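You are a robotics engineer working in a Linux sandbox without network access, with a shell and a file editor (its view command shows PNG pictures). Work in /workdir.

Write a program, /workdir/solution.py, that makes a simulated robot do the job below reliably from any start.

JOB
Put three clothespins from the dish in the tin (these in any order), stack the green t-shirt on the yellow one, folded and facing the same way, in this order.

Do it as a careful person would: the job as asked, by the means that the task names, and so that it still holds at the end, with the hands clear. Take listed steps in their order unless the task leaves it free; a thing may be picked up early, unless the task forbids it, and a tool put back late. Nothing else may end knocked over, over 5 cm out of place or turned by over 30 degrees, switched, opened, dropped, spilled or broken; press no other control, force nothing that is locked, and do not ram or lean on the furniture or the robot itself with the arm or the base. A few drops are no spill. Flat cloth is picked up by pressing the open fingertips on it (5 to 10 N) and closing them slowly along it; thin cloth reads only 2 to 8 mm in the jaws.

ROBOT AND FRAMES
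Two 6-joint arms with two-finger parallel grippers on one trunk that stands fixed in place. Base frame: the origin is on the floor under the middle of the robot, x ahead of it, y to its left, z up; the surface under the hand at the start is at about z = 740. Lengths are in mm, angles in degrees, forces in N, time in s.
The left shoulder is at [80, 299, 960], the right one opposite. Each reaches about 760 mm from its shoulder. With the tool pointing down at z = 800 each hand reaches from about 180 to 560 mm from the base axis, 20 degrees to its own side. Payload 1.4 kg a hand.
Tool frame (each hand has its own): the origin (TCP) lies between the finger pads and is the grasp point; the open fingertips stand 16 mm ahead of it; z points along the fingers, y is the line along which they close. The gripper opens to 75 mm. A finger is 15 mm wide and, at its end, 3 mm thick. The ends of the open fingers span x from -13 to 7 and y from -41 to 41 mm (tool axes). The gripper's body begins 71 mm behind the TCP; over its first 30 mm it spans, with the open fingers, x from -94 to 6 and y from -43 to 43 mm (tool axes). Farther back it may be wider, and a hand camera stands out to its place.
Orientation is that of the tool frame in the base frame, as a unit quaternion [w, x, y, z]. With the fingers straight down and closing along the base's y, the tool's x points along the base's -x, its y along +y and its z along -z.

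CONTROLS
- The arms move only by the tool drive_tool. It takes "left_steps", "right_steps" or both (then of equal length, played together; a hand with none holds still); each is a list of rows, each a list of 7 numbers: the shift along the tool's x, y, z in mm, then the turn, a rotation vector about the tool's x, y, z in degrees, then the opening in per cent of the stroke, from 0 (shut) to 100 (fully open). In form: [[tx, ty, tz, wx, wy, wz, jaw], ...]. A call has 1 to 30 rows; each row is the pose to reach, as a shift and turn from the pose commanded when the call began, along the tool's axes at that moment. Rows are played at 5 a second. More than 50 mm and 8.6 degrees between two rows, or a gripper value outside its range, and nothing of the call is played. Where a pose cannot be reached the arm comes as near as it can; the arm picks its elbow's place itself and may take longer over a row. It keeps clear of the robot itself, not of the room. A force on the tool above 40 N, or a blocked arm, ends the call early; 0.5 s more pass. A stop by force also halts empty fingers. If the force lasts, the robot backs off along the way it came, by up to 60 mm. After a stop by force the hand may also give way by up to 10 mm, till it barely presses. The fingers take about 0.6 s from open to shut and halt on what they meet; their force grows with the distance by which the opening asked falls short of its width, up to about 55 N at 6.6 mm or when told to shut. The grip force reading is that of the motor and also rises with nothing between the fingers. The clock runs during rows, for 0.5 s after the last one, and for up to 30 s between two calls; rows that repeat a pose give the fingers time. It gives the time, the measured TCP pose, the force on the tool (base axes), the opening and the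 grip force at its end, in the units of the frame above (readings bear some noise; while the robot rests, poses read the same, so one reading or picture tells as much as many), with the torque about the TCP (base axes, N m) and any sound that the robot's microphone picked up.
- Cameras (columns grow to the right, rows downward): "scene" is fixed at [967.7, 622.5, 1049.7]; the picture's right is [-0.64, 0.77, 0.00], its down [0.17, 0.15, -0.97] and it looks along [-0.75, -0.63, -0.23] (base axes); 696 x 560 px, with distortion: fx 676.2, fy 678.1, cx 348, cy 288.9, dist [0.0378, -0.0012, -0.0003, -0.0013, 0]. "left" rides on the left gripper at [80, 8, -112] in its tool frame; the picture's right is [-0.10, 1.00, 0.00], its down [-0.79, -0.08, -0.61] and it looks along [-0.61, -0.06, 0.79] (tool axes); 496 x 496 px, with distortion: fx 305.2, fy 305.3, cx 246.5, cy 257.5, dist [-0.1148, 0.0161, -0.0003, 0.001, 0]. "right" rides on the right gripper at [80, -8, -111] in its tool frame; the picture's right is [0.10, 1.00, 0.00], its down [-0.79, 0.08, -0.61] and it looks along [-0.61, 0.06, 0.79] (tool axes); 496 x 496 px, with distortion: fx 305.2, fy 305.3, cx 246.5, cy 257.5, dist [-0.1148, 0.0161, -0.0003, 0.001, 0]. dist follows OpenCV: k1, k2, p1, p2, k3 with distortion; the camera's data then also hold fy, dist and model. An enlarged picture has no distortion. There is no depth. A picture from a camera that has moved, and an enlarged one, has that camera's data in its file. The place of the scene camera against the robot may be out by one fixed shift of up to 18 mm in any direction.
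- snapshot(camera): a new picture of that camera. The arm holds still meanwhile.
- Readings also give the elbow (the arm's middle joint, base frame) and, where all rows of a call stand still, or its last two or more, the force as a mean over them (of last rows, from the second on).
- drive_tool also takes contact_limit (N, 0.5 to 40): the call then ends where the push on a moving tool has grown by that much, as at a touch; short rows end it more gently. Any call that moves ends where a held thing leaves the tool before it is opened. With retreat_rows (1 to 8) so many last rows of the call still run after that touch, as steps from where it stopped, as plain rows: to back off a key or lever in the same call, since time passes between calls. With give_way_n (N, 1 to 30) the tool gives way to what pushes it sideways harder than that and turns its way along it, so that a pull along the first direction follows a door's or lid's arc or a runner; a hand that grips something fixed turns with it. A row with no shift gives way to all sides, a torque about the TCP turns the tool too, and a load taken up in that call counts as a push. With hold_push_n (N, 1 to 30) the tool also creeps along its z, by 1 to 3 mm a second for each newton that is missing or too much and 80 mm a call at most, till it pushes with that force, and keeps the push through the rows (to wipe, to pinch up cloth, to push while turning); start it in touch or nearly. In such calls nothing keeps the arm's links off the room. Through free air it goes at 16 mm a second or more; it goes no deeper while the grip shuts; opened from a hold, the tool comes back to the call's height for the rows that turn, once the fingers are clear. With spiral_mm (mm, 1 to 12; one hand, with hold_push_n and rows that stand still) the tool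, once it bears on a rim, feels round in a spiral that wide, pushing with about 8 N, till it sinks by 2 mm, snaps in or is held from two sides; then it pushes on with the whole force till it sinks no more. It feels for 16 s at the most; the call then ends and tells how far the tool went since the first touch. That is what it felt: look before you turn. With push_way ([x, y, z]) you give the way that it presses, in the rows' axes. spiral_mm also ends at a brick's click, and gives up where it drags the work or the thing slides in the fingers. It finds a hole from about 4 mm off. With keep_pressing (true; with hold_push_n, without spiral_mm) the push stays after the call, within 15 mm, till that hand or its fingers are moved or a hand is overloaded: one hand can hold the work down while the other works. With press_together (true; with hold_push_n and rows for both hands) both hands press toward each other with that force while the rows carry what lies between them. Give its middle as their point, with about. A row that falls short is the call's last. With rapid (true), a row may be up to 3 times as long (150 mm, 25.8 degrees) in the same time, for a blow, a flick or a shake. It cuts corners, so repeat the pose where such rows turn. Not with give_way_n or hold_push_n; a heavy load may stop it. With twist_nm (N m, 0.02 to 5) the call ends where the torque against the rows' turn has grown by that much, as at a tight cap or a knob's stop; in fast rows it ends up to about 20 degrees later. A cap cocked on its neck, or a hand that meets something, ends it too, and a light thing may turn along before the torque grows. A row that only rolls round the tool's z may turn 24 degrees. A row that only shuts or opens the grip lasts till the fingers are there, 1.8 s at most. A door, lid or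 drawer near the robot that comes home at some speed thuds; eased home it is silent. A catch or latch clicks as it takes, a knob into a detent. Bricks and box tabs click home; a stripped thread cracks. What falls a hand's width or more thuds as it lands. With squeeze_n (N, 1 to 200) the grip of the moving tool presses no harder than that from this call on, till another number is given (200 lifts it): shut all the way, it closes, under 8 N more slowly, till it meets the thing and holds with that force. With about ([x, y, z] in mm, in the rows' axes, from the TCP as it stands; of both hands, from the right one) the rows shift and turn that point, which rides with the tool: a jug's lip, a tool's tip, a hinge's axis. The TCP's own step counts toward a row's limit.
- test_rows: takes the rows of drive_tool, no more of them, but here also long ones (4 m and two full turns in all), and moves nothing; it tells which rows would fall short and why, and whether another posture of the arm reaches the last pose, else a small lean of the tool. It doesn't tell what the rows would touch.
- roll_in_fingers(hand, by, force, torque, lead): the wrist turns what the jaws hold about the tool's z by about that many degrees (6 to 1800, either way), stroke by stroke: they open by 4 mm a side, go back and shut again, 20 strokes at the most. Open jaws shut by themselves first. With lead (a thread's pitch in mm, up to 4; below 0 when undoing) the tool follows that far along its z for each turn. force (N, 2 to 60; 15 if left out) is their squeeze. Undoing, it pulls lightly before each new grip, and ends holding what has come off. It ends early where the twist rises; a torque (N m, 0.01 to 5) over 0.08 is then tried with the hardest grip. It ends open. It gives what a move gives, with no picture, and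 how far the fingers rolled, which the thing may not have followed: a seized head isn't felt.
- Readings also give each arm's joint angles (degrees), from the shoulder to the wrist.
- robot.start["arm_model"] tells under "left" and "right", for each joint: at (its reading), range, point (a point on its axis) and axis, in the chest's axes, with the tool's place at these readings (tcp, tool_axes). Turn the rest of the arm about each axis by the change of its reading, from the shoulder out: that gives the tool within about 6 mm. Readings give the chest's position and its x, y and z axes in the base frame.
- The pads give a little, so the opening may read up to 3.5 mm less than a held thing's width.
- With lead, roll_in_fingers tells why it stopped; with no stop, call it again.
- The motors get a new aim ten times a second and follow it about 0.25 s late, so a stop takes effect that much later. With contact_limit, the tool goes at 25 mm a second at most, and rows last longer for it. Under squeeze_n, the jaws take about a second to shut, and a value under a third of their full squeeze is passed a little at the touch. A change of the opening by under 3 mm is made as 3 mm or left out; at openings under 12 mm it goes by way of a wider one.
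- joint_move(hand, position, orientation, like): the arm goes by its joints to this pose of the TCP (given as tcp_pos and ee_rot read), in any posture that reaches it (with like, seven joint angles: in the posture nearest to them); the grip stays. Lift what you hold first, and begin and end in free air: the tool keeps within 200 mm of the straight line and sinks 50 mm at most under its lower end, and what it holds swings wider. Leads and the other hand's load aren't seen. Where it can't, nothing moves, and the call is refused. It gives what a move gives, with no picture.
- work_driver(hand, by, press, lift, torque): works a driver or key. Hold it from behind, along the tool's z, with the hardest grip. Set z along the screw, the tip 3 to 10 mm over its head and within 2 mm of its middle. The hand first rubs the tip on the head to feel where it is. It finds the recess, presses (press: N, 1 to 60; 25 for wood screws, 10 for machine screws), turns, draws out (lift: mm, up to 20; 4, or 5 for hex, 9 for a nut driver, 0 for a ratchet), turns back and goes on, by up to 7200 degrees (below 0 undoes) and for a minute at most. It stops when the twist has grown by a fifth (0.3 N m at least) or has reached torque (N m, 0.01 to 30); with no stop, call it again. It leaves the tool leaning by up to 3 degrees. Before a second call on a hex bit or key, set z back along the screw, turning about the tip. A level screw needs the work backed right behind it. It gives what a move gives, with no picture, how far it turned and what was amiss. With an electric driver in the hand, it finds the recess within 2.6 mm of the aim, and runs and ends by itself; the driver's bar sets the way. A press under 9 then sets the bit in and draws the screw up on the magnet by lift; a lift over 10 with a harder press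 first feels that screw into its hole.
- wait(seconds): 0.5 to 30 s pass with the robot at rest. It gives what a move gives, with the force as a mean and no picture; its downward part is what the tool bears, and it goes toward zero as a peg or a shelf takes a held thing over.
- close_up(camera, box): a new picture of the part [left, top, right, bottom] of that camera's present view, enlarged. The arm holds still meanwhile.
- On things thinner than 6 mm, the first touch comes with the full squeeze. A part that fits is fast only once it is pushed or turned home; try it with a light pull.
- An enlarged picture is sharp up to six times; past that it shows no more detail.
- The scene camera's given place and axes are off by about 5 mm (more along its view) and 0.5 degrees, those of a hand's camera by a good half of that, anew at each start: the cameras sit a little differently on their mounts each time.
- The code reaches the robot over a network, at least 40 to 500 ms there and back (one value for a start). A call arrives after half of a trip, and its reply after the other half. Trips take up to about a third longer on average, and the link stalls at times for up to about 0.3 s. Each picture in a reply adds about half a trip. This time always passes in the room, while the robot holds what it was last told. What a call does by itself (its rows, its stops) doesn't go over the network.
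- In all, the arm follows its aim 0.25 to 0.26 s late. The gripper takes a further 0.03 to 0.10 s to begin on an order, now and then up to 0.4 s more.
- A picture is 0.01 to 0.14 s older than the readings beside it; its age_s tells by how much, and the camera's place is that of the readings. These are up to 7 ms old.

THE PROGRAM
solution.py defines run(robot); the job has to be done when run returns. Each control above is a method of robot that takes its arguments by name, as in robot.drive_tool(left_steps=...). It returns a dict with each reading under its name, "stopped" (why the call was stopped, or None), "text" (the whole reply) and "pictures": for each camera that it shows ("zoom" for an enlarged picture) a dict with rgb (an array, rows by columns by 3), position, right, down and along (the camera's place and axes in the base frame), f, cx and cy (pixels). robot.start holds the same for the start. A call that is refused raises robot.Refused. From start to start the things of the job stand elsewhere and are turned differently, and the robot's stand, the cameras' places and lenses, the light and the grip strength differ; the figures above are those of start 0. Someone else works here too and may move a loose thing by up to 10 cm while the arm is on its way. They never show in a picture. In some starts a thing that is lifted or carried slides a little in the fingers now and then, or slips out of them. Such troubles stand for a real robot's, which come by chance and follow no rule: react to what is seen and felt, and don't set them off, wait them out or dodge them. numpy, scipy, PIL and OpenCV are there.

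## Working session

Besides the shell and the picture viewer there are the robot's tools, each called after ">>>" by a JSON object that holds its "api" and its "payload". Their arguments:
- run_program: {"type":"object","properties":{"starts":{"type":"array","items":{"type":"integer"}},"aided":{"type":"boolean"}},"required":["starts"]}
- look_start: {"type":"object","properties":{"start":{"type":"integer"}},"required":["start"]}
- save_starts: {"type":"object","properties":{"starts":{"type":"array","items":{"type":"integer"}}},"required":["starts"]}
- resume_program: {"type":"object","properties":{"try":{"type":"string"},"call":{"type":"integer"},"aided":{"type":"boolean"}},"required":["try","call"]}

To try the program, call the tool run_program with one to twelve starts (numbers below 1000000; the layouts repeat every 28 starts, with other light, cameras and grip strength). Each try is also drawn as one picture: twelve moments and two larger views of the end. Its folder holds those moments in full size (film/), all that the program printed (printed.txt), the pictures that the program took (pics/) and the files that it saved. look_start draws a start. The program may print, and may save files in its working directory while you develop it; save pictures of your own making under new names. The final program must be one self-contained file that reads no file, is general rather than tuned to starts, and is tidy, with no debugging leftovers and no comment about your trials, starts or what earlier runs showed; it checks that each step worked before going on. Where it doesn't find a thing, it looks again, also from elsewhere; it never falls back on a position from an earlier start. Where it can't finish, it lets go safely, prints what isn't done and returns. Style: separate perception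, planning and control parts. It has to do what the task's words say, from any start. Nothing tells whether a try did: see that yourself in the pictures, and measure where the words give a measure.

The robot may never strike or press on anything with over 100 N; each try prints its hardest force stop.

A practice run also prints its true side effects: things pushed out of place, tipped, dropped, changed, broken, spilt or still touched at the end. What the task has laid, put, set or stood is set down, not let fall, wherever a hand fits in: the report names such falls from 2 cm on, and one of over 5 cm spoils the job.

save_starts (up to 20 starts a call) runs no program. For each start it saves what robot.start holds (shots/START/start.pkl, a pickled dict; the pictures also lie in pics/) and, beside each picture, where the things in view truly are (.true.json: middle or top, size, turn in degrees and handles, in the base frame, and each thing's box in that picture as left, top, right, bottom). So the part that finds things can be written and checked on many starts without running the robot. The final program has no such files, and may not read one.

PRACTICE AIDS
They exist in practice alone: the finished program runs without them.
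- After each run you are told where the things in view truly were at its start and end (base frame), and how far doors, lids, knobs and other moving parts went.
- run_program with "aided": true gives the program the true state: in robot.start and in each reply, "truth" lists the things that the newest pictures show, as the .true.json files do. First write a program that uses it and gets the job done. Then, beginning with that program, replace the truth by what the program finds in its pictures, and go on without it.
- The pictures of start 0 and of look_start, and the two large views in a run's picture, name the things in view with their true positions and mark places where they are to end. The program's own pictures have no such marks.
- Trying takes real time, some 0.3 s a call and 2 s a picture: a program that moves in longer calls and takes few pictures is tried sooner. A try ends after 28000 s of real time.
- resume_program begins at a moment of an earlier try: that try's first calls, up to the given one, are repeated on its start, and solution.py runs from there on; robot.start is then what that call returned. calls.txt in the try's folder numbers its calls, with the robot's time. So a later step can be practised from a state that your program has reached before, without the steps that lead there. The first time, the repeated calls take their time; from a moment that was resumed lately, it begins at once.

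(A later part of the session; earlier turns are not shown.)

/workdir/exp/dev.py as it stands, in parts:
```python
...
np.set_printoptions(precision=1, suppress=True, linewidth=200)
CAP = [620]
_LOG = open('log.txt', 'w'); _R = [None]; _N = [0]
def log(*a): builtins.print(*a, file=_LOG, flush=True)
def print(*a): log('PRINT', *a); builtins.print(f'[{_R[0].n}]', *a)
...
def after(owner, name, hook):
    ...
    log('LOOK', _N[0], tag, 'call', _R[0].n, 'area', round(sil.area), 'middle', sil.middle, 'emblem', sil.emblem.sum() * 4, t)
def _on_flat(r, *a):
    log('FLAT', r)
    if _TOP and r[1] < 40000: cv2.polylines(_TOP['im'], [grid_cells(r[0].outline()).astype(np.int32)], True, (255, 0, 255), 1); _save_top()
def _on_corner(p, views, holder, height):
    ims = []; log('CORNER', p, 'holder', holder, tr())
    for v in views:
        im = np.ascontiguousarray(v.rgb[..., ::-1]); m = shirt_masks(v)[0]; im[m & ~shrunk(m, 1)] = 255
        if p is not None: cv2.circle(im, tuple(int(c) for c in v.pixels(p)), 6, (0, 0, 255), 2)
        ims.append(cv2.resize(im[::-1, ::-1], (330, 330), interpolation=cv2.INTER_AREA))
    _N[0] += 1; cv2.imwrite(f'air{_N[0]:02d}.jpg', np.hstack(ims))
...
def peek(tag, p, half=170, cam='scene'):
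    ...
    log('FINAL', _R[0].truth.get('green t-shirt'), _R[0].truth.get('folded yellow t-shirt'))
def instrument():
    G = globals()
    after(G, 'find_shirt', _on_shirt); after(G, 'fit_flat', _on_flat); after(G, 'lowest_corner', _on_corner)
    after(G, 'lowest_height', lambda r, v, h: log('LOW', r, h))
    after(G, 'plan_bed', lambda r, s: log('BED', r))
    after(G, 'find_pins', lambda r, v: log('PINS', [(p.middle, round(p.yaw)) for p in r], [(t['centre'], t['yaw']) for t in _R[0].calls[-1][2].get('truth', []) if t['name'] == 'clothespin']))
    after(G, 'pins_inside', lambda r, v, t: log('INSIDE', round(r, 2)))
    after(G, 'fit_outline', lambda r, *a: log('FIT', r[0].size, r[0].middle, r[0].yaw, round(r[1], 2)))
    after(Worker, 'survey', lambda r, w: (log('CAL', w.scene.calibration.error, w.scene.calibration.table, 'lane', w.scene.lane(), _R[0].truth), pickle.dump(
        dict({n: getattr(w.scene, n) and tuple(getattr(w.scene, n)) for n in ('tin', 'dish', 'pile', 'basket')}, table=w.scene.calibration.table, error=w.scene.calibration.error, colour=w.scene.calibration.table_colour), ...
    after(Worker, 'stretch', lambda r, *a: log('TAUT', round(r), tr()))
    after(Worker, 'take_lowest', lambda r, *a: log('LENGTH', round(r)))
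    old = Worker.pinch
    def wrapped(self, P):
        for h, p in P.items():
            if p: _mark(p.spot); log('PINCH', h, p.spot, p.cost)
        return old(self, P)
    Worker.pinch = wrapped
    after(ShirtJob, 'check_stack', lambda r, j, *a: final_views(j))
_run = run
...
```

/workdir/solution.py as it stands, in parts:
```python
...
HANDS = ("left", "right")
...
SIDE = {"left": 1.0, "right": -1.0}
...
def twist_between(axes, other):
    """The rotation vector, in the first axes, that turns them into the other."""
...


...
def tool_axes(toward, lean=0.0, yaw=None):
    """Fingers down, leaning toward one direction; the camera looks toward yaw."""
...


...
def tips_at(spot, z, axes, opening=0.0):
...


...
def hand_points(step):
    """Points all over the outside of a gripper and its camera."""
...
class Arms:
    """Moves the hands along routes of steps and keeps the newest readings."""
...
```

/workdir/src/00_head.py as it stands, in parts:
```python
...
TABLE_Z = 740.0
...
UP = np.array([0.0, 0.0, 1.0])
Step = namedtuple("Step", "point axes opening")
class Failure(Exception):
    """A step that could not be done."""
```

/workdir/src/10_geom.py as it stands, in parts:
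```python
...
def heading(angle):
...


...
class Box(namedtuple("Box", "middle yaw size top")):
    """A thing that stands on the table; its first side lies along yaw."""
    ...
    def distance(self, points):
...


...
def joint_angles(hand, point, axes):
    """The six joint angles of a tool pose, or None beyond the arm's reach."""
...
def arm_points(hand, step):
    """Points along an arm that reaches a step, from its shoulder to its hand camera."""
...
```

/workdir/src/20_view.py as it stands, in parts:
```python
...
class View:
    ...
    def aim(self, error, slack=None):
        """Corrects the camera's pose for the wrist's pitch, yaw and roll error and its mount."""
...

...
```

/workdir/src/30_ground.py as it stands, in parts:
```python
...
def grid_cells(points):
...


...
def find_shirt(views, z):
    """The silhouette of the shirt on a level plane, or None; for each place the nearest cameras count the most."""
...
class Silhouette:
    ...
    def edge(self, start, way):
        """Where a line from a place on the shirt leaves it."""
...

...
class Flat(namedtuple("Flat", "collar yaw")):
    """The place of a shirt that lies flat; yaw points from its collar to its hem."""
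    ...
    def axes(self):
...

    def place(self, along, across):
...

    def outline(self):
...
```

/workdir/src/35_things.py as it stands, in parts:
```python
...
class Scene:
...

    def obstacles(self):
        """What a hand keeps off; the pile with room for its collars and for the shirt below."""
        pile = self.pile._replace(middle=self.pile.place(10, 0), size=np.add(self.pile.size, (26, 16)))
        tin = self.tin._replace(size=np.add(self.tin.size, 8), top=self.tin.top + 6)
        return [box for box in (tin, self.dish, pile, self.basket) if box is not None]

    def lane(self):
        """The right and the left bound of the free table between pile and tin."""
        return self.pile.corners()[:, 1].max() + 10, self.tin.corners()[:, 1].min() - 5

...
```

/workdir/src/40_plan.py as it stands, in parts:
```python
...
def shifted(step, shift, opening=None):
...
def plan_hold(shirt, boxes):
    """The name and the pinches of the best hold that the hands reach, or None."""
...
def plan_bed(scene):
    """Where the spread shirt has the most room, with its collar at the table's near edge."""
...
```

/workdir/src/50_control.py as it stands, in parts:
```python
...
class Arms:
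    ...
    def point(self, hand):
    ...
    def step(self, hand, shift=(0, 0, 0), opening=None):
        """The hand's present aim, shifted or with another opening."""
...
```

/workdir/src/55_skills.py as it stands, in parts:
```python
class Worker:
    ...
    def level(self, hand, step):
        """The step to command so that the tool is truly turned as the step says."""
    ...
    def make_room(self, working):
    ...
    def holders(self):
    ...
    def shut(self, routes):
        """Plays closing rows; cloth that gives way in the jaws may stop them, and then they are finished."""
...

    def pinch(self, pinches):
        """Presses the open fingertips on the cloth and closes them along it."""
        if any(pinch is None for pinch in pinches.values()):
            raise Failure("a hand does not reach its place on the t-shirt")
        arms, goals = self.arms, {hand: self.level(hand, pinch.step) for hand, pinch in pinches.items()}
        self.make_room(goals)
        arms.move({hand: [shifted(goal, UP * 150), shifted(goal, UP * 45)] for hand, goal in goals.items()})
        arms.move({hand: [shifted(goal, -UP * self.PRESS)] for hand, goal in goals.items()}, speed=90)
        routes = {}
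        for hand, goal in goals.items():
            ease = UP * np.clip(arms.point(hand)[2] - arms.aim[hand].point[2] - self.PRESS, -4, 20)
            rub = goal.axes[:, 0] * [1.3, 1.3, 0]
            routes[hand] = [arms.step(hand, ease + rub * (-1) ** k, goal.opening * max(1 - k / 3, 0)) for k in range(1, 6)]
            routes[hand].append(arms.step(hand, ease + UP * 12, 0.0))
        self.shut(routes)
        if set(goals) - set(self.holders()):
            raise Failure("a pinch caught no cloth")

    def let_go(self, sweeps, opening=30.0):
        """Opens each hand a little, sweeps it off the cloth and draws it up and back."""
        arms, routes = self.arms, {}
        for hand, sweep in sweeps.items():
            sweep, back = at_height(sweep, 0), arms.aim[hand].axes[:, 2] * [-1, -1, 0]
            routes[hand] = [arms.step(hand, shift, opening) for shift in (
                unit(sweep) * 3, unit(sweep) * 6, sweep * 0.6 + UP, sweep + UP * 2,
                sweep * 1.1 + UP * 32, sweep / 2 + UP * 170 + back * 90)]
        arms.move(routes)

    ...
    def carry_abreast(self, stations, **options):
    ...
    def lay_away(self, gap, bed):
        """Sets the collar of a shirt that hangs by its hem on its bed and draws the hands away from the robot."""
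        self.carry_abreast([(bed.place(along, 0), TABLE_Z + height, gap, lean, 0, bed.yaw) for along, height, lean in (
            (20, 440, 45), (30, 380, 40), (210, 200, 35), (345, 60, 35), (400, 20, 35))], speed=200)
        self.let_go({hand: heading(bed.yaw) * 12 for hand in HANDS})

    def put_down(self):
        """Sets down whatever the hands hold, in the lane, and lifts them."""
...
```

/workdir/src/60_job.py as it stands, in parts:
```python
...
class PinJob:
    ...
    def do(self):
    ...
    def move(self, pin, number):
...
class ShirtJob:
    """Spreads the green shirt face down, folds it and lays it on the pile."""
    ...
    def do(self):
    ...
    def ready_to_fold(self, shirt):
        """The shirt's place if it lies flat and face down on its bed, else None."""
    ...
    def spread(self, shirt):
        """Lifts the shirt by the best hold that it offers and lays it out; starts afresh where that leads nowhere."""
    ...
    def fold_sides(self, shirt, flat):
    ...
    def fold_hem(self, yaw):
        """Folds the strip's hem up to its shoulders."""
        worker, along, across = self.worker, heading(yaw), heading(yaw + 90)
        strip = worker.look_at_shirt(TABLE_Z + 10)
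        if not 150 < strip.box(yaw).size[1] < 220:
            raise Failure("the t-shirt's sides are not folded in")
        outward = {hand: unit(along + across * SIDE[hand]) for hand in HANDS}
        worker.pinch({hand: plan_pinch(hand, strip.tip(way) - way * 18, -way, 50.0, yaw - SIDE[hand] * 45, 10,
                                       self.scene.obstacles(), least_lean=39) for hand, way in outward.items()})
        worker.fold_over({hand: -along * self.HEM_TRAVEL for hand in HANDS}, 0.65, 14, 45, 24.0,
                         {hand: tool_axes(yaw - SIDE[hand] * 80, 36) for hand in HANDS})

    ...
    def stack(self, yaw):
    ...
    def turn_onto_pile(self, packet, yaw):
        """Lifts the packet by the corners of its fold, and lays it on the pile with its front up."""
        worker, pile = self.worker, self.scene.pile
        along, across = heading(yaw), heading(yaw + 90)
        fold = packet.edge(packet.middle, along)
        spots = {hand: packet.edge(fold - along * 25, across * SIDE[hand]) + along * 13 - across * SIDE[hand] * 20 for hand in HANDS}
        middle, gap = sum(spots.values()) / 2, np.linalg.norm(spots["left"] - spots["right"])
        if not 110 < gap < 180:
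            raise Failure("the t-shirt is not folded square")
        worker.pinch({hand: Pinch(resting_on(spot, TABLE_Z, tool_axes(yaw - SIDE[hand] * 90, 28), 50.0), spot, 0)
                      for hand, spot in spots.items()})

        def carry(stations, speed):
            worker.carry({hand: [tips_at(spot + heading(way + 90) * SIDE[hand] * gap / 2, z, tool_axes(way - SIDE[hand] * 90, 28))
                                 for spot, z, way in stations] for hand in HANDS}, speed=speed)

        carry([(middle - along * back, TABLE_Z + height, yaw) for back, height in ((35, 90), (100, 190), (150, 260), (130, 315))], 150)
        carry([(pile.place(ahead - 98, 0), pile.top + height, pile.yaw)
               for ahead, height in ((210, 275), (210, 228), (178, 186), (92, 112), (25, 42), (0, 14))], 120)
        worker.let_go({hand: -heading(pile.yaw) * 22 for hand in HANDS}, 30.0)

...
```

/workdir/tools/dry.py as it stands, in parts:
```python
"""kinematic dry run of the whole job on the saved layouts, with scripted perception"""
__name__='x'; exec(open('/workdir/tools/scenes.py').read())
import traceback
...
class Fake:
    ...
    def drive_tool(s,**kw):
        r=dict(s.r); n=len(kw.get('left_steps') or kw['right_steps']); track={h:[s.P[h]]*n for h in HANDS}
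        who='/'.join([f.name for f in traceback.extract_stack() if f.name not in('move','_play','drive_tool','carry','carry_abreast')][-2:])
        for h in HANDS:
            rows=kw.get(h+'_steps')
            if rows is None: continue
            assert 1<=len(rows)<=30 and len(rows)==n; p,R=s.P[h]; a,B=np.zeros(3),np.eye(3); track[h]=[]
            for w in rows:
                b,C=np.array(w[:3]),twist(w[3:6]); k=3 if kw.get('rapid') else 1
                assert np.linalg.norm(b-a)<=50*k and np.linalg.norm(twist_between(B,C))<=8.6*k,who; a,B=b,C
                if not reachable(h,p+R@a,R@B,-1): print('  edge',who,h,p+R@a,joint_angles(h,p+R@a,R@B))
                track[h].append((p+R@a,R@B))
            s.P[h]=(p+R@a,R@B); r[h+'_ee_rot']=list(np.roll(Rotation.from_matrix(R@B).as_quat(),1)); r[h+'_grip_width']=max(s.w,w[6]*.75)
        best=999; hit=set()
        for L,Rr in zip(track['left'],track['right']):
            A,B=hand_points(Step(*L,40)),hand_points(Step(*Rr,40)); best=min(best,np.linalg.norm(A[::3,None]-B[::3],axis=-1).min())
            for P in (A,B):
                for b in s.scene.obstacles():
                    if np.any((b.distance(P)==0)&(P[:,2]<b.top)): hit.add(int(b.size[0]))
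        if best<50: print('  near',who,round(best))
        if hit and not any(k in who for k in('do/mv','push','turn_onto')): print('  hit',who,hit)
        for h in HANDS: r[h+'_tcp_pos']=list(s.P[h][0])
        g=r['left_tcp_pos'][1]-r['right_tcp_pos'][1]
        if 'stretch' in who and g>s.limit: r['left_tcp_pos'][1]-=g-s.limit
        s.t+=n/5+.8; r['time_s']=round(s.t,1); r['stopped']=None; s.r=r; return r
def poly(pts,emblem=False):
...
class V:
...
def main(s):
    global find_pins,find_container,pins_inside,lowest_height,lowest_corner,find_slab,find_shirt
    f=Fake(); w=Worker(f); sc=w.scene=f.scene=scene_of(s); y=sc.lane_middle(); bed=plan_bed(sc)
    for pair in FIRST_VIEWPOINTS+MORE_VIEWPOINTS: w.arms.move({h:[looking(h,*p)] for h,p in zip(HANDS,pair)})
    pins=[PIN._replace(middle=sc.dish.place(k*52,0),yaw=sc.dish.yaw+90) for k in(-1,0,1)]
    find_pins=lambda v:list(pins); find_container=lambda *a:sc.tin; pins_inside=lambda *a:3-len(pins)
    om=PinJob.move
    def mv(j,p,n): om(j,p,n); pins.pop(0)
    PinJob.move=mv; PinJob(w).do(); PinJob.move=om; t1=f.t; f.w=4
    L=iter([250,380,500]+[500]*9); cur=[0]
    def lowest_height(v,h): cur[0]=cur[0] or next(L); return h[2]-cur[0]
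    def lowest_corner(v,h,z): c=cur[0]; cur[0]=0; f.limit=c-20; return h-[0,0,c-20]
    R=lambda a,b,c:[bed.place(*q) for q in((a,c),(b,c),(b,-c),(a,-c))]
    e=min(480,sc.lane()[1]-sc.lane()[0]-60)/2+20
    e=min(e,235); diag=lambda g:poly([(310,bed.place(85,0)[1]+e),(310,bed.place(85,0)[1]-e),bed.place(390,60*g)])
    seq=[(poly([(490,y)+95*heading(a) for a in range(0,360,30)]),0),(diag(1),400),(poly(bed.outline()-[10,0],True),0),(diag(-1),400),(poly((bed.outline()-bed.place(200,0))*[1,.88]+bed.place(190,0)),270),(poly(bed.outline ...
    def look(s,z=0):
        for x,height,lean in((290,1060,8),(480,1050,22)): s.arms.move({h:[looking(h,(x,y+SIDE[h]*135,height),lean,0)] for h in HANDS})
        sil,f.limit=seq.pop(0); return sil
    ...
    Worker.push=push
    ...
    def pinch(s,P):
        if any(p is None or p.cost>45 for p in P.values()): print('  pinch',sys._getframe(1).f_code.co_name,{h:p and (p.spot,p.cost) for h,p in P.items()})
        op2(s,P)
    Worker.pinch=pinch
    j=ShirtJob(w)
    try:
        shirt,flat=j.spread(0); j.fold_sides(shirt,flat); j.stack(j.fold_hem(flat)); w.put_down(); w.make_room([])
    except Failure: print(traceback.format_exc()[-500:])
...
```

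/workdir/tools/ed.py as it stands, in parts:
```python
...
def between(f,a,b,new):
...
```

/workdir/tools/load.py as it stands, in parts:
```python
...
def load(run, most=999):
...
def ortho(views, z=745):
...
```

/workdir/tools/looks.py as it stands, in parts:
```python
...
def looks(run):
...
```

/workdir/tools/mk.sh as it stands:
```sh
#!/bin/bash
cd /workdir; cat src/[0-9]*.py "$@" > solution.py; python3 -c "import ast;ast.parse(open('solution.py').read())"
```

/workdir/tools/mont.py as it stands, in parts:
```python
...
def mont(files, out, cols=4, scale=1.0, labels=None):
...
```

```bash
cd /workdir; grep -h '^PRINT' runs/020_start*/log.txt | cut -c1-110 | sort | uniq -c | sort -rn | head -20; cat > tools/pol.py <<'E'
exec(open('tools/load.py').read()); exec(open('tools/looks.py').read())
ims=[];labs=[]
for run in sys.argv[2:]:
    L,sc=looks(run); bed=plan_bed(sc)
    class W: scene=sc; arms=None
    job=ShirtJob(W)
    for tag,vs,t in L:
        sil=find_shirt(vs,745)
        if sil is None: continue
        t0=time.time(); rd=job.ready_to_fold(sil); h=None if rd else plan_hold(sil,sc.obstacles())
        im=ortho(vs); cv2.polylines(im,[grid_cells(sil.outline).astype(np.int32)],True,(255,255,255),1)
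        if t and t['own_corners']:
            for p,c in zip(t['own_corners']+[t['neck']],[(255,0,0),(255,200,0),(0,0,255),(255,0,255),(0,0,0)]): cv2.circle(im,tuple(int(c) for c in grid_cells(np.array(p[:2]))),4,c,2)
        if h:
            for hand,p in h[1].items(): cv2.drawMarker(im,tuple(int(x) for x in grid_cells(p.spot)),(0,255,255) if hand=='left' else (255,255,255),cv2.MARKER_CROSS,14,2)
        c=int(np.clip(660-grid_cells(sil.middle)[0],160,500))
        ims.append(cv2.resize(im[::-1,::-1][90:380,c-160:c+160],None,fx=.62,fy=.62,interpolation=cv2.INTER_AREA)); labs.append(f"{tag} {'READY' if rd else h[0] if h else 'open'} {time.time()-t0:.0f}s")
mont(ims,sys.argv[1],10,1.0,labs)
E
(timeout 550 python3 tools/pol.py v/a.jpg runs/020_start{0,1,2,4,6,9} &  timeout 550 python3 tools/pol.py v/b.jpg runs/020_start{12,15,19,23,26,27}; wait)
```

```text
      7 PRINT Trying again: a finger came down on a clothespin.
      7 PRINT Not done: not all three clothespins are seen in the tin.
      1 PRINT stack [8.8 1.4] [209.2 214.2]
      1 PRINT Trying again: the t-shirt does not come taut.
      1 PRINT Trying again: the hand holds no clothespin.
      1 PRINT Trying again: a pinch caught no cloth.
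      1 PRINT Trying again: a move was stopped: stopped in row 3 (left hand): the held thing left the tool; the comman
      1 PRINT Trying again: a move was stopped: stopped in row 3 (left hand): the force on the tool passed its limit a
      1 PRINT Trying again: a move was stopped: right hand out of reach, approached as far as the arm can.
      1 PRINT Not done: a move was stopped: left hand out of reach, approached as far as the arm can.
```

View /workdir/v/a.jpg

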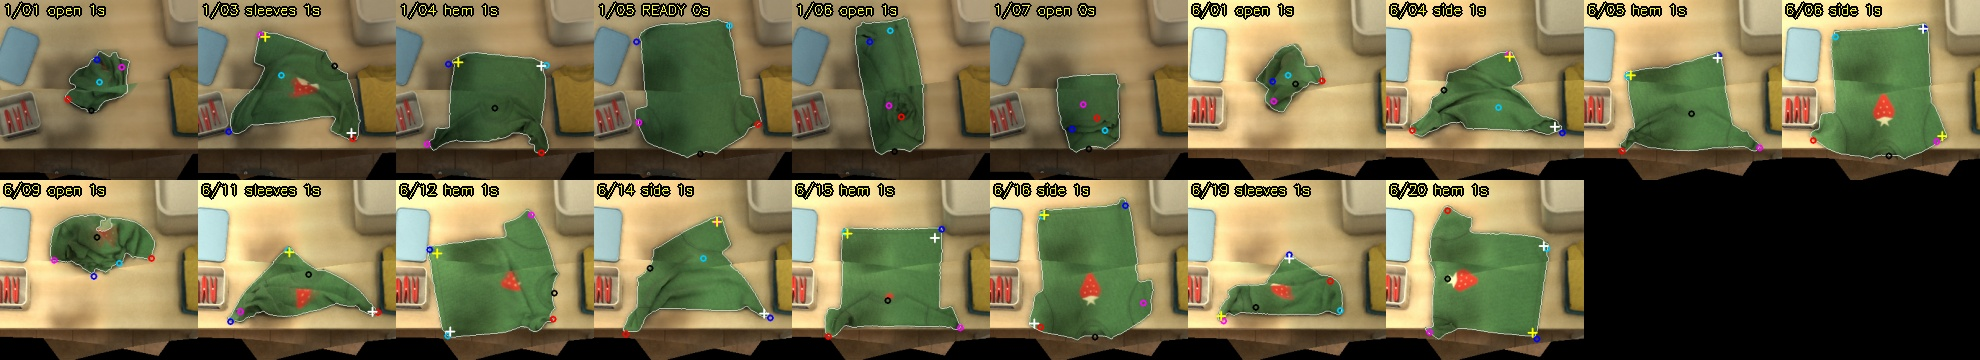

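View /workdir/v/b.jpg

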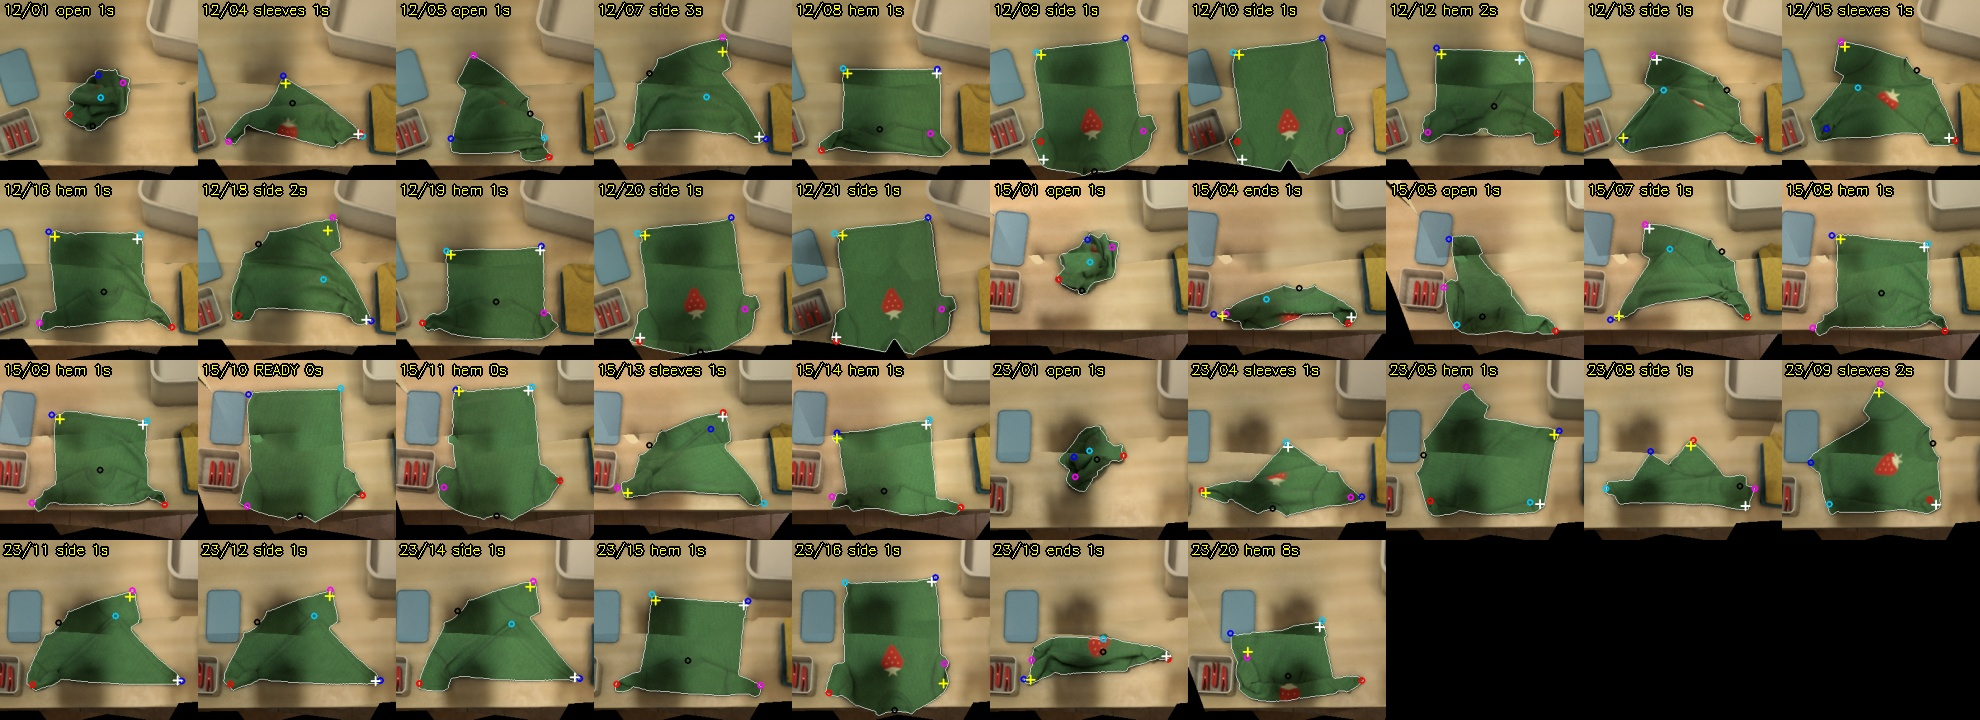

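```bash
cd /workdir; cat > /tmp/e.py <<'E'
import sys; sys.path.insert(0,'/workdir/tools'); from ed import *
between('35_things.py','    def obstacles(self):','    def lane(self):','''    def obstacles(self):
        """What the fingers keep off: the things, with some room round tin and pile, and the drop at the table's edge."""
        pile = self.pile._replace(middle=self.pile.place(10, 0), size=np.add(self.pile.size, (26, 14)))
        tin = self.tin._replace(size=np.add(self.tin.size, 8), top=self.tin.top + 6)
        near, _, yaw = self.calibration.table
        drop = Box([near, 0] - heading(yaw) * 204, yaw, (400, 1600), TABLE_Z)
        return [box for box in (tin, self.dish, pile, self.basket, drop) if box is not None]

''')
between('55_skills.py','    def pinch(self','    def let_go(','''    def pinch(self, pinches):
        """Pinches up the cloth with each hand; a hand that catches none tries once more, pressing harder."""
        if any(pinch is None for pinch in pinches.values()):
            raise Failure("a hand does not reach its place on the t-shirt")
        goals = {hand: self.level(hand, pinch.step) for hand, pinch in pinches.items()}
        self.make_room(goals)
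        for heights, press in (((150, 45), self.PRESS), ((30, 45), self.PRESS + 4)):
            self.arms.move({hand: [shifted(goal, UP * height) for height in heights] for hand, goal in goals.items()})
            self.press_and_close(goals, press)
            goals = {hand: goal for hand, goal in goals.items() if hand not in self.holders()}
            if not goals:
                return
        raise Failure("a pinch caught no cloth")

    def press_and_close(self, goals, press):
        """Presses the open fingertips on the cloth and closes them along it."""
        arms, routes = self.arms, {}
        arms.move({hand: [shifted(goal, -UP * press)] for hand, goal in goals.items()}, speed=90)
        for hand, goal in goals.items():
            ease = UP * np.clip(arms.point(hand)[2] - arms.aim[hand].point[2] - press, -4, 20)
            rub = goal.axes[:, 0] * [1.3, 1.3, 0]
            routes[hand] = [arms.step(hand, ease + rub * (-1) ** k, goal.opening * max(1 - k / 3, 0)) for k in range(1, 6)]
            routes[hand].append(arms.step(hand, ease + UP * 12, 0.0))
        self.shut(routes)

''')
between('exp/dev.py','def _on_flat(','def _on_corner(','''def _on_flat(r, shirt, start=0, yaws=()):
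    log('FLAT', start, len(yaws), r[0].collar, round(r[0].yaw), round(r[1], 1))
''')
sub('exp/dev.py',"    after(ShirtJob, 'check_stack'","""    after(G, 'plan_hold', lambda r, *a: log('HOLD', r and r[0]))
    def on_carry(r, w, routes, **k):
        if 'turn_onto_pile' in [f.name for f in traceback.extract_stack()] and w.arms.point('left')[2] > 950:
            peek('hang', (w.arms.point('left') + w.arms.point('right')) / 2 - [0, 0, 110], 200)
    after(Worker, 'carry', on_carry)
    k = int(sum(map(ord, str(_R[0].start['left_tcp_pos']) + str(_R[0].start['right_tcp_pos'])))); variant(k)
    after(ShirtJob, 'check_stack'""")
sub('exp/dev.py',"def instrument():","""def variant(k):
    ShirtJob.HEM_FOLD = (58, 66, 74)[k % 3]; ShirtJob.HEM_TRAVEL = (340, 360)[k // 3 % 2]
    log('VARIANT', ShirtJob.HEM_FOLD, ShirtJob.HEM_TRAVEL, __import__('os').getcwd())
def instrument():""")
sub('exp/dev.py','CAP = [620]','CAP = [580]')
between('tools/dry.py',"    seq=[(poly(","    def look(s,z=0)","""    fl=lambda yaw,e=False:poly(Flat(np.array([500.,np.clip(y,-60,60)])-heading(yaw)*212,yaw).outline(),e)
    heap=poly([(490,y)+95*heading(a) for a in range(0,360,30)])
    U=poly([bed.place(*q) for q in((70,200),(110,152),(350,146),(350,-146),(110,-152),(70,-200))])
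    seq=[(heap,470),(diag(1),340),(fl(90,True),290),(poly(bed.outline(),True),340),(fl(-90,True),290),(diag(-1),400),(U,290),(poly(bed.outline()),0),(poly([bed.place(*q) for q in((0,92),(200,92),(425,66),(425,-66),(200,-92),(0,-92))]),0),(poly(R(0,225,85)),0)]
""")
sub('tools/dry.py',"shirt,flat=j.spread(0); j.fold_sides(shirt,flat); j.stack(j.fold_hem(flat)); w.put_down()","j.do(); w.put_down()")
sub('tools/dry.py',"L=iter([250,380,500]+[500]*9)","L=iter([500]*9)")
sub('tools/dry.py',"    j=ShirtJob(w)","    j=ShirtJob(w); w.troubles=()")
sub('tools/dry.py',"        best=999; hit=set()","""        best=999; hit=set()
        gaps=[np.linalg.norm(arm_points('left',Step(*L,0))[:,None]-arm_points('right',Step(*Rr,0)),axis=-1).min() for L,Rr in zip(track['left'],track['right']) if joint_angles('left',*L) is not None and joint_angles('right',*Rr) is not None]
        if min(gaps)<165 and 'turn_onto' not in who: print('  arms',who,round(min(gaps)))""")
E
python3 /tmp/e.py && tools/mk.sh exp/dev.py; (timeout 500 python3 tools/dry.py 0 1 2 3 5 7 > /tmp/d1 2>&1 & timeout 500 python3 tools/dry.py 8 10 12 13 20 23 > /tmp/d2 2>&1; wait); cat /tmp/d1 /tmp/d2 | cut -c1-170
```

```text
  pinch spread {'right': (array([596.5,  41.9]), 36), 'left': (array([319.2, 138.9]), 48)}
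  pinch spread {'left': (array([632.7, 140.7]), 27), 'right': (array([367.2, 138.9]), 70)}
  arms pinch/pinch 161
  arms spread/lift 165
  pinch fold_in {'left': (array([329.2, 128.4]), 118)}
  near pinch/pinch 24
  near pinch/press_and_close 24
  arms press_and_close/shut 164
  near press_and_close/shut 23
  near fold_hem/fold_over 25
  near fold_over/let_go 38
  arms pinch/pinch 162
  near pinch/pinch 41
  arms pinch/press_and_close 162
  near pinch/press_and_close 47
  arms press_and_close/shut 160
  near press_and_close/shut 44
  near stack/turn_onto_pile 47
stack [0. 0.] [204.4 180.2]
start 0 pins 80 all 459
  pinch spread {'left': (array([632.7, 154.7]), 73), 'right': (array([374.1, 143.1]), 129)}
  pinch spread {'right': (array([ 381.5, -234.5]), 137), 'left': (array([293. ,  92.5]), 40)}
  pinch spread {'left': (array([622., -82.]), 48), 'right': (array([ 319.2, -240.9]), 52)}
  pinch fold_in {'left': (array([337. , 122.7]), 118)}
  pinch fold_in {'right': (array([ 386.3, -229.9]), 166)}
  near pinch/pinch 24
  near pinch/press_and_close 24
  arms press_and_close/shut 164
  near press_and_close/shut 23
  near fold_hem/fold_over 25
  near fold_over/let_go 42
  arms pinch/pinch 164
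  near pinch/pinch 43
  arms pinch/press_and_close 164
  near pinch/press_and_close 49
  arms press_and_close/shut 162
  near press_and_close/shut 46
  near stack/turn_onto_pile 49
stack [0. 0.] [205.3 180.5]
start 1 pins 81 all 457
  pinch spread {'right': (array([594.5,  79.9]), 42), 'left': (array([328.4, 179.8]), 112)}
  pinch spread {'left': (array([632.7, 170.7]), 52), 'right': (array([367.2, 168.9]), 36)}
  arms pinch/pinch 138
  hit spread/lay_away {168}
  hit lay_away/let_go {168}
  hit spread/lay_away {168}
  hit lay_away/let_go {168}
  pinch fold_in {'left': (array([616.1, 147. ]), 104)}
  pinch fold_in {'left': (array([327.2, 169. ]), 107)}
  near pinch/pinch 32
  near pinch/press_and_close 32
  near press_and_close/shut 31
  near fold_hem/fold_over 32
  arms fold_over/let_go 162
  near fold_over/let_go 34
  arms pinch/pinch 162
  near pinch/pinch 41
  arms pinch/press_and_close 162
  near pinch/press_and_close 47
  arms press_and_close/shut 160
  near press_and_close/shut 44
  near stack/turn_onto_pile 47
stack [0. 0.] [204. 180.]
start 2 pins 78 all 457
Traceback (most recent call last):
  File "/workdir/tools/dry.py", line 80, in <module>
    for s in map(int,sys.argv[1:]) if sys.argv[1:] else sorted(S): main(s)
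                                                                   ~~~~^^^
  File "/workdir/tools/dry.py", line 46, in main
    f=Fake(); w=Worker(f); sc=w.scene=f.scene=scene_of(s); y=sc.lane_middle(); bed=plan_bed(sc)
                                              ~~~~~~~~^^^
  File "<string>", line 4, in scene_of
KeyError: 3
Traceback (most recent call last):
  File "/workdir/tools/dry.py", line 80, in <module>
    for s in map(int,sys.argv[1:]) if sys.argv[1:] else sorted(S): main(s)
                                                                   ~~~~^^^
  File "/workdir/tools/dry.py", line 46, in main
    f=Fake(); w=Worker(f); sc=w.scene=f.scene=scene_of(s); y=sc.lane_middle(); bed=plan_bed(sc)
                                              ~~~~~~~~^^^
  File "<string>", line 4, in scene_of
KeyError: 8
```

```bash
cd /workdir; cat > exp/e11.py <<'E'
def go(robot):
    arms = Arms(robot)
    def trial(x, y0, z, yaw, lean, opening):
        def steps(gap): return {h: tips_at((x, y0 + SIDE[h] * gap / 2), z, tool_axes(-SIDE[h] * yaw, lean), opening) for h in HANDS}
        arms.move({h: [s] for h, s in steps(260).items()})
        for gap in range(160, 20, -10):
            S = steps(gap); kw = {}
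            for h in HANDS:
                a = arms.aim[h]; kw[h + '_steps'] = [[*((S[h].point - a.point) @ a.axes).tolist(), *twist_between(a.axes, S[h].axes).tolist(), opening / .75]]
            t = robot.test_rows(**kw)['text']
            near = np.linalg.norm(hand_points(S['left'])[:, None] - hand_points(S['right']), axis=-1).min()
            if gap == 160: log(t)
            if 'meet' in t or 'short' in t.replace('none fall', ''):
                log('LIMIT', x, yaw, lean, 'gap', gap, 'near', round(near), t[:200]); break
    for a in ((640, -40, 800, 45, 39, 50), (640, -40, 800, 60, 48, 50), (400, -40, 900, 80, 36, 0), (400, -40, 900, 80, 46, 0), (480, -40, 900, 90, 28, 50), (480, -40, 900, 90, 34, 50)):
        try: trial(*a)
        except Failure as e: log(a, e)
E
cp solution.py /tmp/sol_dev.py; tools/mk.sh exp/dev.py exp/e11.py
```

```text
(no output)
```

>>> {"api": "run_program", "payload": {"starts": [15], "aided": true}}

```text
start 15: the program ran to its end; ended at 18 s after 87 calls; force stops 0; side effects: none; picture: runs/021_start15/film.png
truly, at the start (base frame, mm): clothespin middle [620.0, 131.0, 752.0], turned -97.0 degrees; wash tin top [390.0, 161.0, 744.0], turned -95.0 degrees; clothespin middle [568.0, 137.0, 752.0], turned -97.0 degrees; clothespin middle [517.0, 143.0, 752.0], turned -97.0 degrees; green t-shirt middle [487.0, -129.0, 772.0], its own corners (two of the hem, then the upper outer ends) [[566.0, -125.0, 741.0], [494.0, -134.0, 741.0], [438.0, -31.0, 741.0], [542.0, -206.0, 741.0]], the middle of its top edge [403.0, -107.0, 745.0], 21% lying open; tin middle [390.0, 161.0, 762.0], turned -95.0 degrees; dish middle [568.0, 137.0, 744.0], turned -97.0 degrees
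truly, at the end (base frame, mm): clothespin middle [620.0, 131.0, 752.0], turned -97.0 degrees; wash tin top [390.0, 161.0, 744.0], turned -95.0 degrees; clothespin middle [568.0, 137.0, 752.0], turned -97.0 degrees; clothespin middle [517.0, 143.0, 752.0], turned -97.0 degrees; green t-shirt middle [487.0, -129.0, 772.0], its own corners (two of the hem, then the upper outer ends) [[566.0, -125.0, 741.0], [494.0, -134.0, 741.0], [438.0, -31.0, 741.0], [542.0, -206.0, 741.0]], the middle of its top edge [403.0, -107.0, 745.0], 20% lying open; tin middle [390.0, 161.0, 762.0], turned -95.0 degrees; dish middle [568.0, 137.0, 744.0], turned -97.0 degrees; washing basket middle [735.0, -466.0, 790.0], turned -86.0 degrees
```

```bash
cd /workdir; cut -c1-300 runs/021_start15/log.txt | grep -v '^#'
```

```text
VARIANT 58 360 /workdir/runs/021_start15
every row is in reach
LIMIT 640 45 39 gap 60 near 1 left hand would fall short: row 1 (row 1: the arm is stretched; short by 9.0 mm and 0.0 degrees; no clear posture reaches the last pose from here; it does with the tool turned by [-2.0, -13.0, 7.0] de
every row is in reach
every row is in reach
every row is in reach
every row is in reach
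LIMIT 480 90 28 gap 30 near 5 right hand would fall short: row 1 (row 1: the arm would meet the other arm; short by 9.0 mm and 0.0 degrees; another posture of the arm reaches the last pose)
every row is in reach
```

```bash
cd /workdir; cat > /tmp/e.py <<'E'
import sys; sys.path.insert(0,'/workdir/tools'); from ed import *
sub('60_job.py','50.0, yaw - SIDE[hand] * 45, 10','46.0, yaw - SIDE[hand] * 55, 10'); sub('60_job.py','least_lean=39','least_lean=45')
sub('60_job.py','tool_axes(yaw - SIDE[hand] * 80, 36)','tool_axes(yaw - SIDE[hand] * 80, 42)')
sub('60_job.py','tool_axes(yaw - SIDE[hand] * 90, 28)','tool_axes(yaw - SIDE[hand] * 90, 33)')
sub('60_job.py','tool_axes(way - SIDE[hand] * 90, 28)','tool_axes(way - SIDE[hand] * 90, 33)')
sub('60_job.py','if not 110 < gap < 180','if not 100 < gap < 180')
sub('55_skills.py','(((150, 45), self.PRESS)','(((100, 45), self.PRESS)')
between('55_skills.py','        self.carry_abreast([(bed.place(along, 0)','        self.let_go({hand: heading(bed.yaw)','''        low = 32 if self.scene.dish.distance(bed.place(400, gap / 2)) < 28 else 20
        self.carry_abreast([(bed.place(along, 0), TABLE_Z + height, gap, lean, 0, bed.yaw) for along, height, lean in (
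            (20, 440, 45), (30, 380, 40), (210, 200, 35), (345, 60, 35), (400, low, 35))], speed=200)
''')
sub('tools/dry.py','(425,66),(425,-66)','(425,58),(425,-58)'); sub('tools/dry.py','R(0,225,85)','R(0,225,79)')
sub('tools/dry.py',"if min(gaps)<165 and 'turn_onto' not in who","if min(gaps)<160")
sub('tools/dry.py',"if best<50:","if best<35:"); sub('tools/dry.py','p.cost>45','p.cost>130')
sub('exp/dev.py',"    k = int(sum(map(ord, str(_R[0].start['left_tcp_pos']) + str(_R[0].start['right_tcp_pos'])))); variant(k)","    variant(int(__import__('os').getcwd().split('start')[-1].split('_')[0]))")
E
python3 /tmp/e.py && tools/mk.sh exp/dev.py; python3 -c "
import pickle;print(sorted(pickle.load(open('v/scenes.pkl','rb'))))";  (timeout 500 python3 tools/dry.py 0 1 2 4 6 9 > /tmp/d1 2>&1 & timeout 500 python3 tools/dry.py 12 15 19 23 26 27 > /tmp/d2 2>&1; wait); cat /tmp/d1 /tmp/d2 | grep -v ^stack | cut -c1-170
```

```text
[0, 1, 2, 4, 6, 9, 12, 15, 19, 20, 23, 25, 26, 27]
  hit pinch/press_and_close {229}
  hit press_and_close/shut {229}
start 0 pins 80 all 458
  pinch spread {'right': (array([ 381.5, -234.5]), 137), 'left': (array([293. ,  92.5]), 40)}
  pinch fold_in {'right': (array([ 386.3, -229.9]), 166)}
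  hit pinch/press_and_close {229}
  hit press_and_close/shut {229}
start 1 pins 81 all 456
  arms pinch/pinch 155
  near press_and_close/shut 35
start 2 pins 78 all 456
  pinch spread {'right': (array([610.1,  34.6]), 39), 'left': (array([332.9, 167.2]), 147)}
  arms pinch/pinch 151
  arms spread/lift 156
  arms pinch/pinch 143
  near pinch/pinch 33
  near pinch/press_and_close 33
  near press_and_close/shut 32
  near fold_hem/fold_over 34
start 4 pins 81 all 443
  hit spread/lift {135}
  arms pinch/pinch 152
  arms spread/lift 151
  pinch spread {'left': (array([632.7, 228.7]), 24), 'right': (array([298.4, 236.9]), 213)}
  arms pinch/pinch 143
start 6 pins 80 all 415
  pinch spread {'left': (array([632.9, 228.8]), 24), 'right': (array([295.6, 265.7]), 139)}
  arms pinch/pinch 137
  arms spread/lift 153
  near pinch/press_and_close 34
  near press_and_close/shut 34
  near fold_hem/fold_over 34
start 9 pins 75 all 429
  arms pinch/pinch 140
  arms spread/lift 148
  hit spread/lay_away {324}
  hit lay_away/let_go {324}
  pinch spread {'left': (array([584.7, 258.7]), 12), 'right': (array([249.8, 251.1]), 232)}
  arms pinch/pinch 138
  hit spread/lay_away {324}
  hit lay_away/let_go {324}
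  arms fold_over/let_go 118
  near fold_over/let_go 22
start 12 pins 79 all 416
  pinch spread {'left': (array([624.2,  40.2]), 118), 'right': (array([301.9,  33.9]), 239)}
  arms pinch/pinch 153
  arms spread/lift 152
  pinch spread {'left': (array([ 594., -146.]), 147), 'right': (array([ 318. , -338.1]), 0)}
  arms fold_over/let_go 150
  near pinch/pinch 31
  near pinch/press_and_close 29
  near press_and_close/shut 29
  near fold_hem/fold_over 30
  hit pinch/press_and_close {229}
  hit press_and_close/shut {229, 135}
start 15 pins 79 all 462
  pinch spread {'right': (array([ 381.5, -230.5]), 131), 'left': (array([293. ,  94.5]), 20)}
  hit pinch/press_and_close {135}
  hit press_and_close/shut {135}
 self._settled(hand, step) for hand, step in zip(routes, leg)}
                   ~~~~~~~~~~~~~^^^^^^^^^^^^
  File "/workdir/src/50_control.py", line 47, in _settled
    return step._replace(axes=within_reach(hand, step.point, step.axes))
                              ~~~~~~~~~~~~^^^^^^^^^^^^^^^^^^^^^^^^^^^^^
  File "/workdir/src/10_geom.py", line 142, in within_reach
    raise Failure(f"the {hand} arm does not reach {np.round(point)}")
x.Failure: the left arm does not reach [ 554. -279. 1070.]

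start 19 pins 80 all 420
  pinch spread {'right': (array([547.2, 194.7]), 131), 'left': (array([319.2, 354.9]), 81)}
  arms pinch/pinch 140
  arms spread/lift 147
  arms fold_over/let_go 109
  near fold_over/let_go 15
start 23 pins 80 all 434
  pinch spread {'left': (array([570.5,  78.5]), 413), 'right': (array([406.2,  83.2]), 340)}
  pinch spread {'left': (array([632.7,  62.7]), 33), 'right': (array([300.5,  45.6]), 219)}
  arms pinch/pinch 154
  arms spread/lift 153
  arms fold_over/let_go 155
  near pinch/pinch 31
  near pinch/press_and_close 30
  near press_and_close/shut 28
  near fold_hem/fold_over 30
  hit pinch/press_and_close {229}
  hit press_and_close/shut {229}
start 26 pins 80 all 446
  pinch spread {'right': (array([ 387.1, -220.9]), 163), 'left': (array([293. ,  98.5]), 25)}
  hit spread/lay_away {324}
  hit lay_away/let_go {324}
  pinch fold_in {'right': (array([ 378.7, -212.8]), 176)}
  near pinch/pinch 30
  near pinch/press_and_close 30
  near press_and_close/shut 28
  near fold_hem/fold_over 30
  hit pinch/press_and_close {229}
  hit press_and_close/shut {229}
 self._settled(hand, step) for hand, step in zip(routes, leg)}
                   ~~~~~~~~~~~~~^^^^^^^^^^^^
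  File "/workdir/src/50_control.py", line 47, in _settled
    return step._replace(axes=within_reach(hand, step.point, step.axes))
                              ~~~~~~~~~~~~^^^^^^^^^^^^^^^^^^^^^^^^^^^^^
  File "/workdir/src/10_geom.py", line 142, in within_reach
    raise Failure(f"the {hand} arm does not reach {np.round(point)}")
x.Failure: the left arm does not reach [ 567. -297. 1070.]

start 27 pins 80 all 417
```

```bash
cd /workdir; python3 - <<'E'
import json,glob,re
rows=[]
for d in sorted(glob.glob('shots/*'),key=lambda s:int(s.split('/')[1])):
    T={}
    for f in glob.glob(d+'/**/*.true.json',recursive=True):
        j=json.load(open(f)); j=j if isinstance(j,list) else j.get('things',j)
        for t in j: T[t['name']]=t
    g=lambda n:(T[n].get('centre') or T[n].get('middle'),T[n].get('yaw',T[n].get('turn'))) if n in T else None
    print(d.split('/')[1],'pile',g('folded yellow t-shirt'),'tin',g('tin'),'green',g('green t-shirt') and g('green t-shirt')[0])
E
python3 -c "
exec(open('tools/load.py').read())
S=pickle.load(open('v/scenes.pkl','rb'))
for s in sorted(S): print(s,S[s]['pile'][:2],S[s]['table'],S[s]['basket'][:2])"
```

```text
0 pile None tin ([382.0, 228.0, 762.0], -84.0) green [490.0, -33.0, 775.0]
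1 pile ([429.0, -352.0, 771.0], -85.0) tin ([368.0, 233.0, 762.0], -76.0) green [487.0, -29.0, 772.0]
2 pile ([442.0, -362.0, 771.0], -90.0) tin ([376.0, 273.0, 762.0], -86.0) green [493.0, -11.0, 772.0]
3 pile None tin ([367.0, 273.0, 762.0], -93.0) green [490.0, -33.0, 775.0]
4 pile None tin ([384.0, 256.0, 762.0], -96.0) green [490.0, -83.0, 775.0]
5 pile None tin ([385.0, 227.0, 762.0], -98.0) green [490.0, -33.0, 775.0]
6 pile ([433.0, -295.0, 771.0], -89.0) tin ([389.0, 347.0, 762.0], -91.0) green [490.0, 93.0, 775.0]
7 pile ([433.0, -295.0, 771.0], -89.0) tin ([381.0, 329.0, 762.0], -95.0) green [490.0, 67.0, 775.0]
8 pile None tin ([372.0, 250.0, 762.0], -69.0) green [487.0, -29.0, 772.0]
9 pile ([433.0, -295.0, 771.0], -89.0) tin ([380.0, 391.0, 762.0], -90.0) green [490.0, 93.0, 775.0]
10 pile ([444.0, -311.0, 771.0], -81.0) tin ([390.0, 404.0, 762.0], -93.0) green [490.0, 93.0, 775.0]
11 pile ([430.0, -270.0, 771.0], -86.0) tin ([380.0, 370.0, 762.0], -90.0) green [490.0, 93.0, 775.0]
12 pile ([376.0, -269.0, 771.0], -89.0) tin ([322.0, 383.0, 762.0], -69.0) green [437.0, 121.0, 772.0]
13 pile None tin ([380.0, 301.0, 762.0], -98.0) green [487.0, -29.0, 772.0]
14 pile None tin ([376.0, 232.0, 762.0], -63.0) green [490.0, -33.0, 775.0]
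15 pile None tin ([390.0, 161.0, 762.0], -95.0) green [487.0, -129.0, 772.0]
16 pile None tin ([387.0, 183.0, 762.0], -91.0) green [487.0, -79.0, 772.0]
17 pile ([430.0, -394.0, 771.0], -90.0) tin ([387.0, 285.0, 762.0], -89.0) green [487.0, -29.0, 772.0]
18 pile ([433.0, -295.0, 771.0], -89.0) tin ([371.0, 334.0, 762.0], -78.0) green [490.0, 93.0, 775.0]
19 pile ([444.0, -356.0, 771.0], -95.0) tin ([379.0, 233.0, 762.0], -94.0) green [487.0, -29.0, 772.0]
20 pile None tin ([366.0, 199.0, 762.0], -73.0) green [490.0, -83.0, 775.0]
21 pile None tin ([383.0, 300.0, 762.0], -91.0) green [490.0, -33.0, 775.0]
22 pile ([433.0, -395.0, 771.0], -89.0) tin ([374.0, 305.0, 762.0], -91.0) green [487.0, -29.0, 772.0]
23 pile ([400.0, -287.0, 771.0], -90.0) tin ([323.0, 449.0, 762.0], -93.0) green [440.0, 143.0, 775.0]
24 pile None tin ([380.0, 248.0, 762.0], -88.0) green [493.0, -61.0, 772.0]
25 pile ([429.0, -360.0, 771.0], -89.0) tin ([384.0, 299.0, 762.0], -90.0) green [487.0, -29.0, 772.0]
26 pile None tin ([367.0, 168.0, 762.0], -93.0) green [490.0, -133.0, 775.0]
27 pile ([449.0, -362.0, 771.0], -104.0) tin ([377.0, 235.0, 762.0], -79.0) green [487.0, -29.0, 772.0]
0 (array([ 442., -392.]), np.float64(8.75)) [ 273.  1082.8   -0.2] (array([ 744., -384.]), np.float64(79.25))
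1 (array([ 426., -356.]), np.float64(6.25)) [ 280.9 1132.7   -0.2] (array([ 754., -394.]), np.float64(-83.25))
2 (array([ 430., -362.]), np.float64(0.0)) [ 271.  1085.9   -0.1] (array([ 676., -342.]), np.float64(-7.25))
4 (array([ 428., -448.]), np.float64(3.25)) [ 275.1 1097.4    0.4] (array([ 712., -422.]), np.float64(86.5))
6 (array([ 426., -296.]), np.float64(3.0)) [ 274.2 1123.3    0. ] (array([ 704., -272.]), np.float64(-86.5))
9 (array([ 420., -298.]), np.float64(0.0)) [ 270.  1053.6   -0.2] (array([ 668., -252.]), np.float64(7.25))
12 (array([ 368., -270.]), np.float64(0.0)) [ 225.4 1060.    -0.2] (array([ 672., -232.]), np.float64(78.5))
15 (array([ 436., -500.]), np.float64(5.5)) [ 278.3 1124.5   -0.1] (array([ 730., -464.]), np.float64(-85.5))
19 (array([ 438., -358.]), np.float64(-4.0)) [ 272.5 1070.4   -0.1] (array([ 752., -366.]), np.float64(-89.5))
20 (array([ 424., -446.]), np.float64(4.75)) [ 271.7 1106.1    0.1] (array([ 676., -412.]), np.float64(4.75))
23 (array([ 392., -286.]), np.float64(0.0)) [ 220.8 1060.2    0.5] (array([ 686., -252.]), np.float64(87.25))
25 (array([ 424., -358.]), np.float64(0.0)) [ 277.5 1105.1    0.3] (array([ 724., -394.]), np.float64(85.5))
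26 (array([ 438., -474.]), np.float64(6.5)) [ 278.6 1169.4    0.9] (array([ 770., -438.]), np.float64(76.75))
27 (array([ 444., -356.]), np.float64(-12.0)) [ 276.3 1103.2    0.4] (array([ 744., -368.]), np.float64(-89.5))
```

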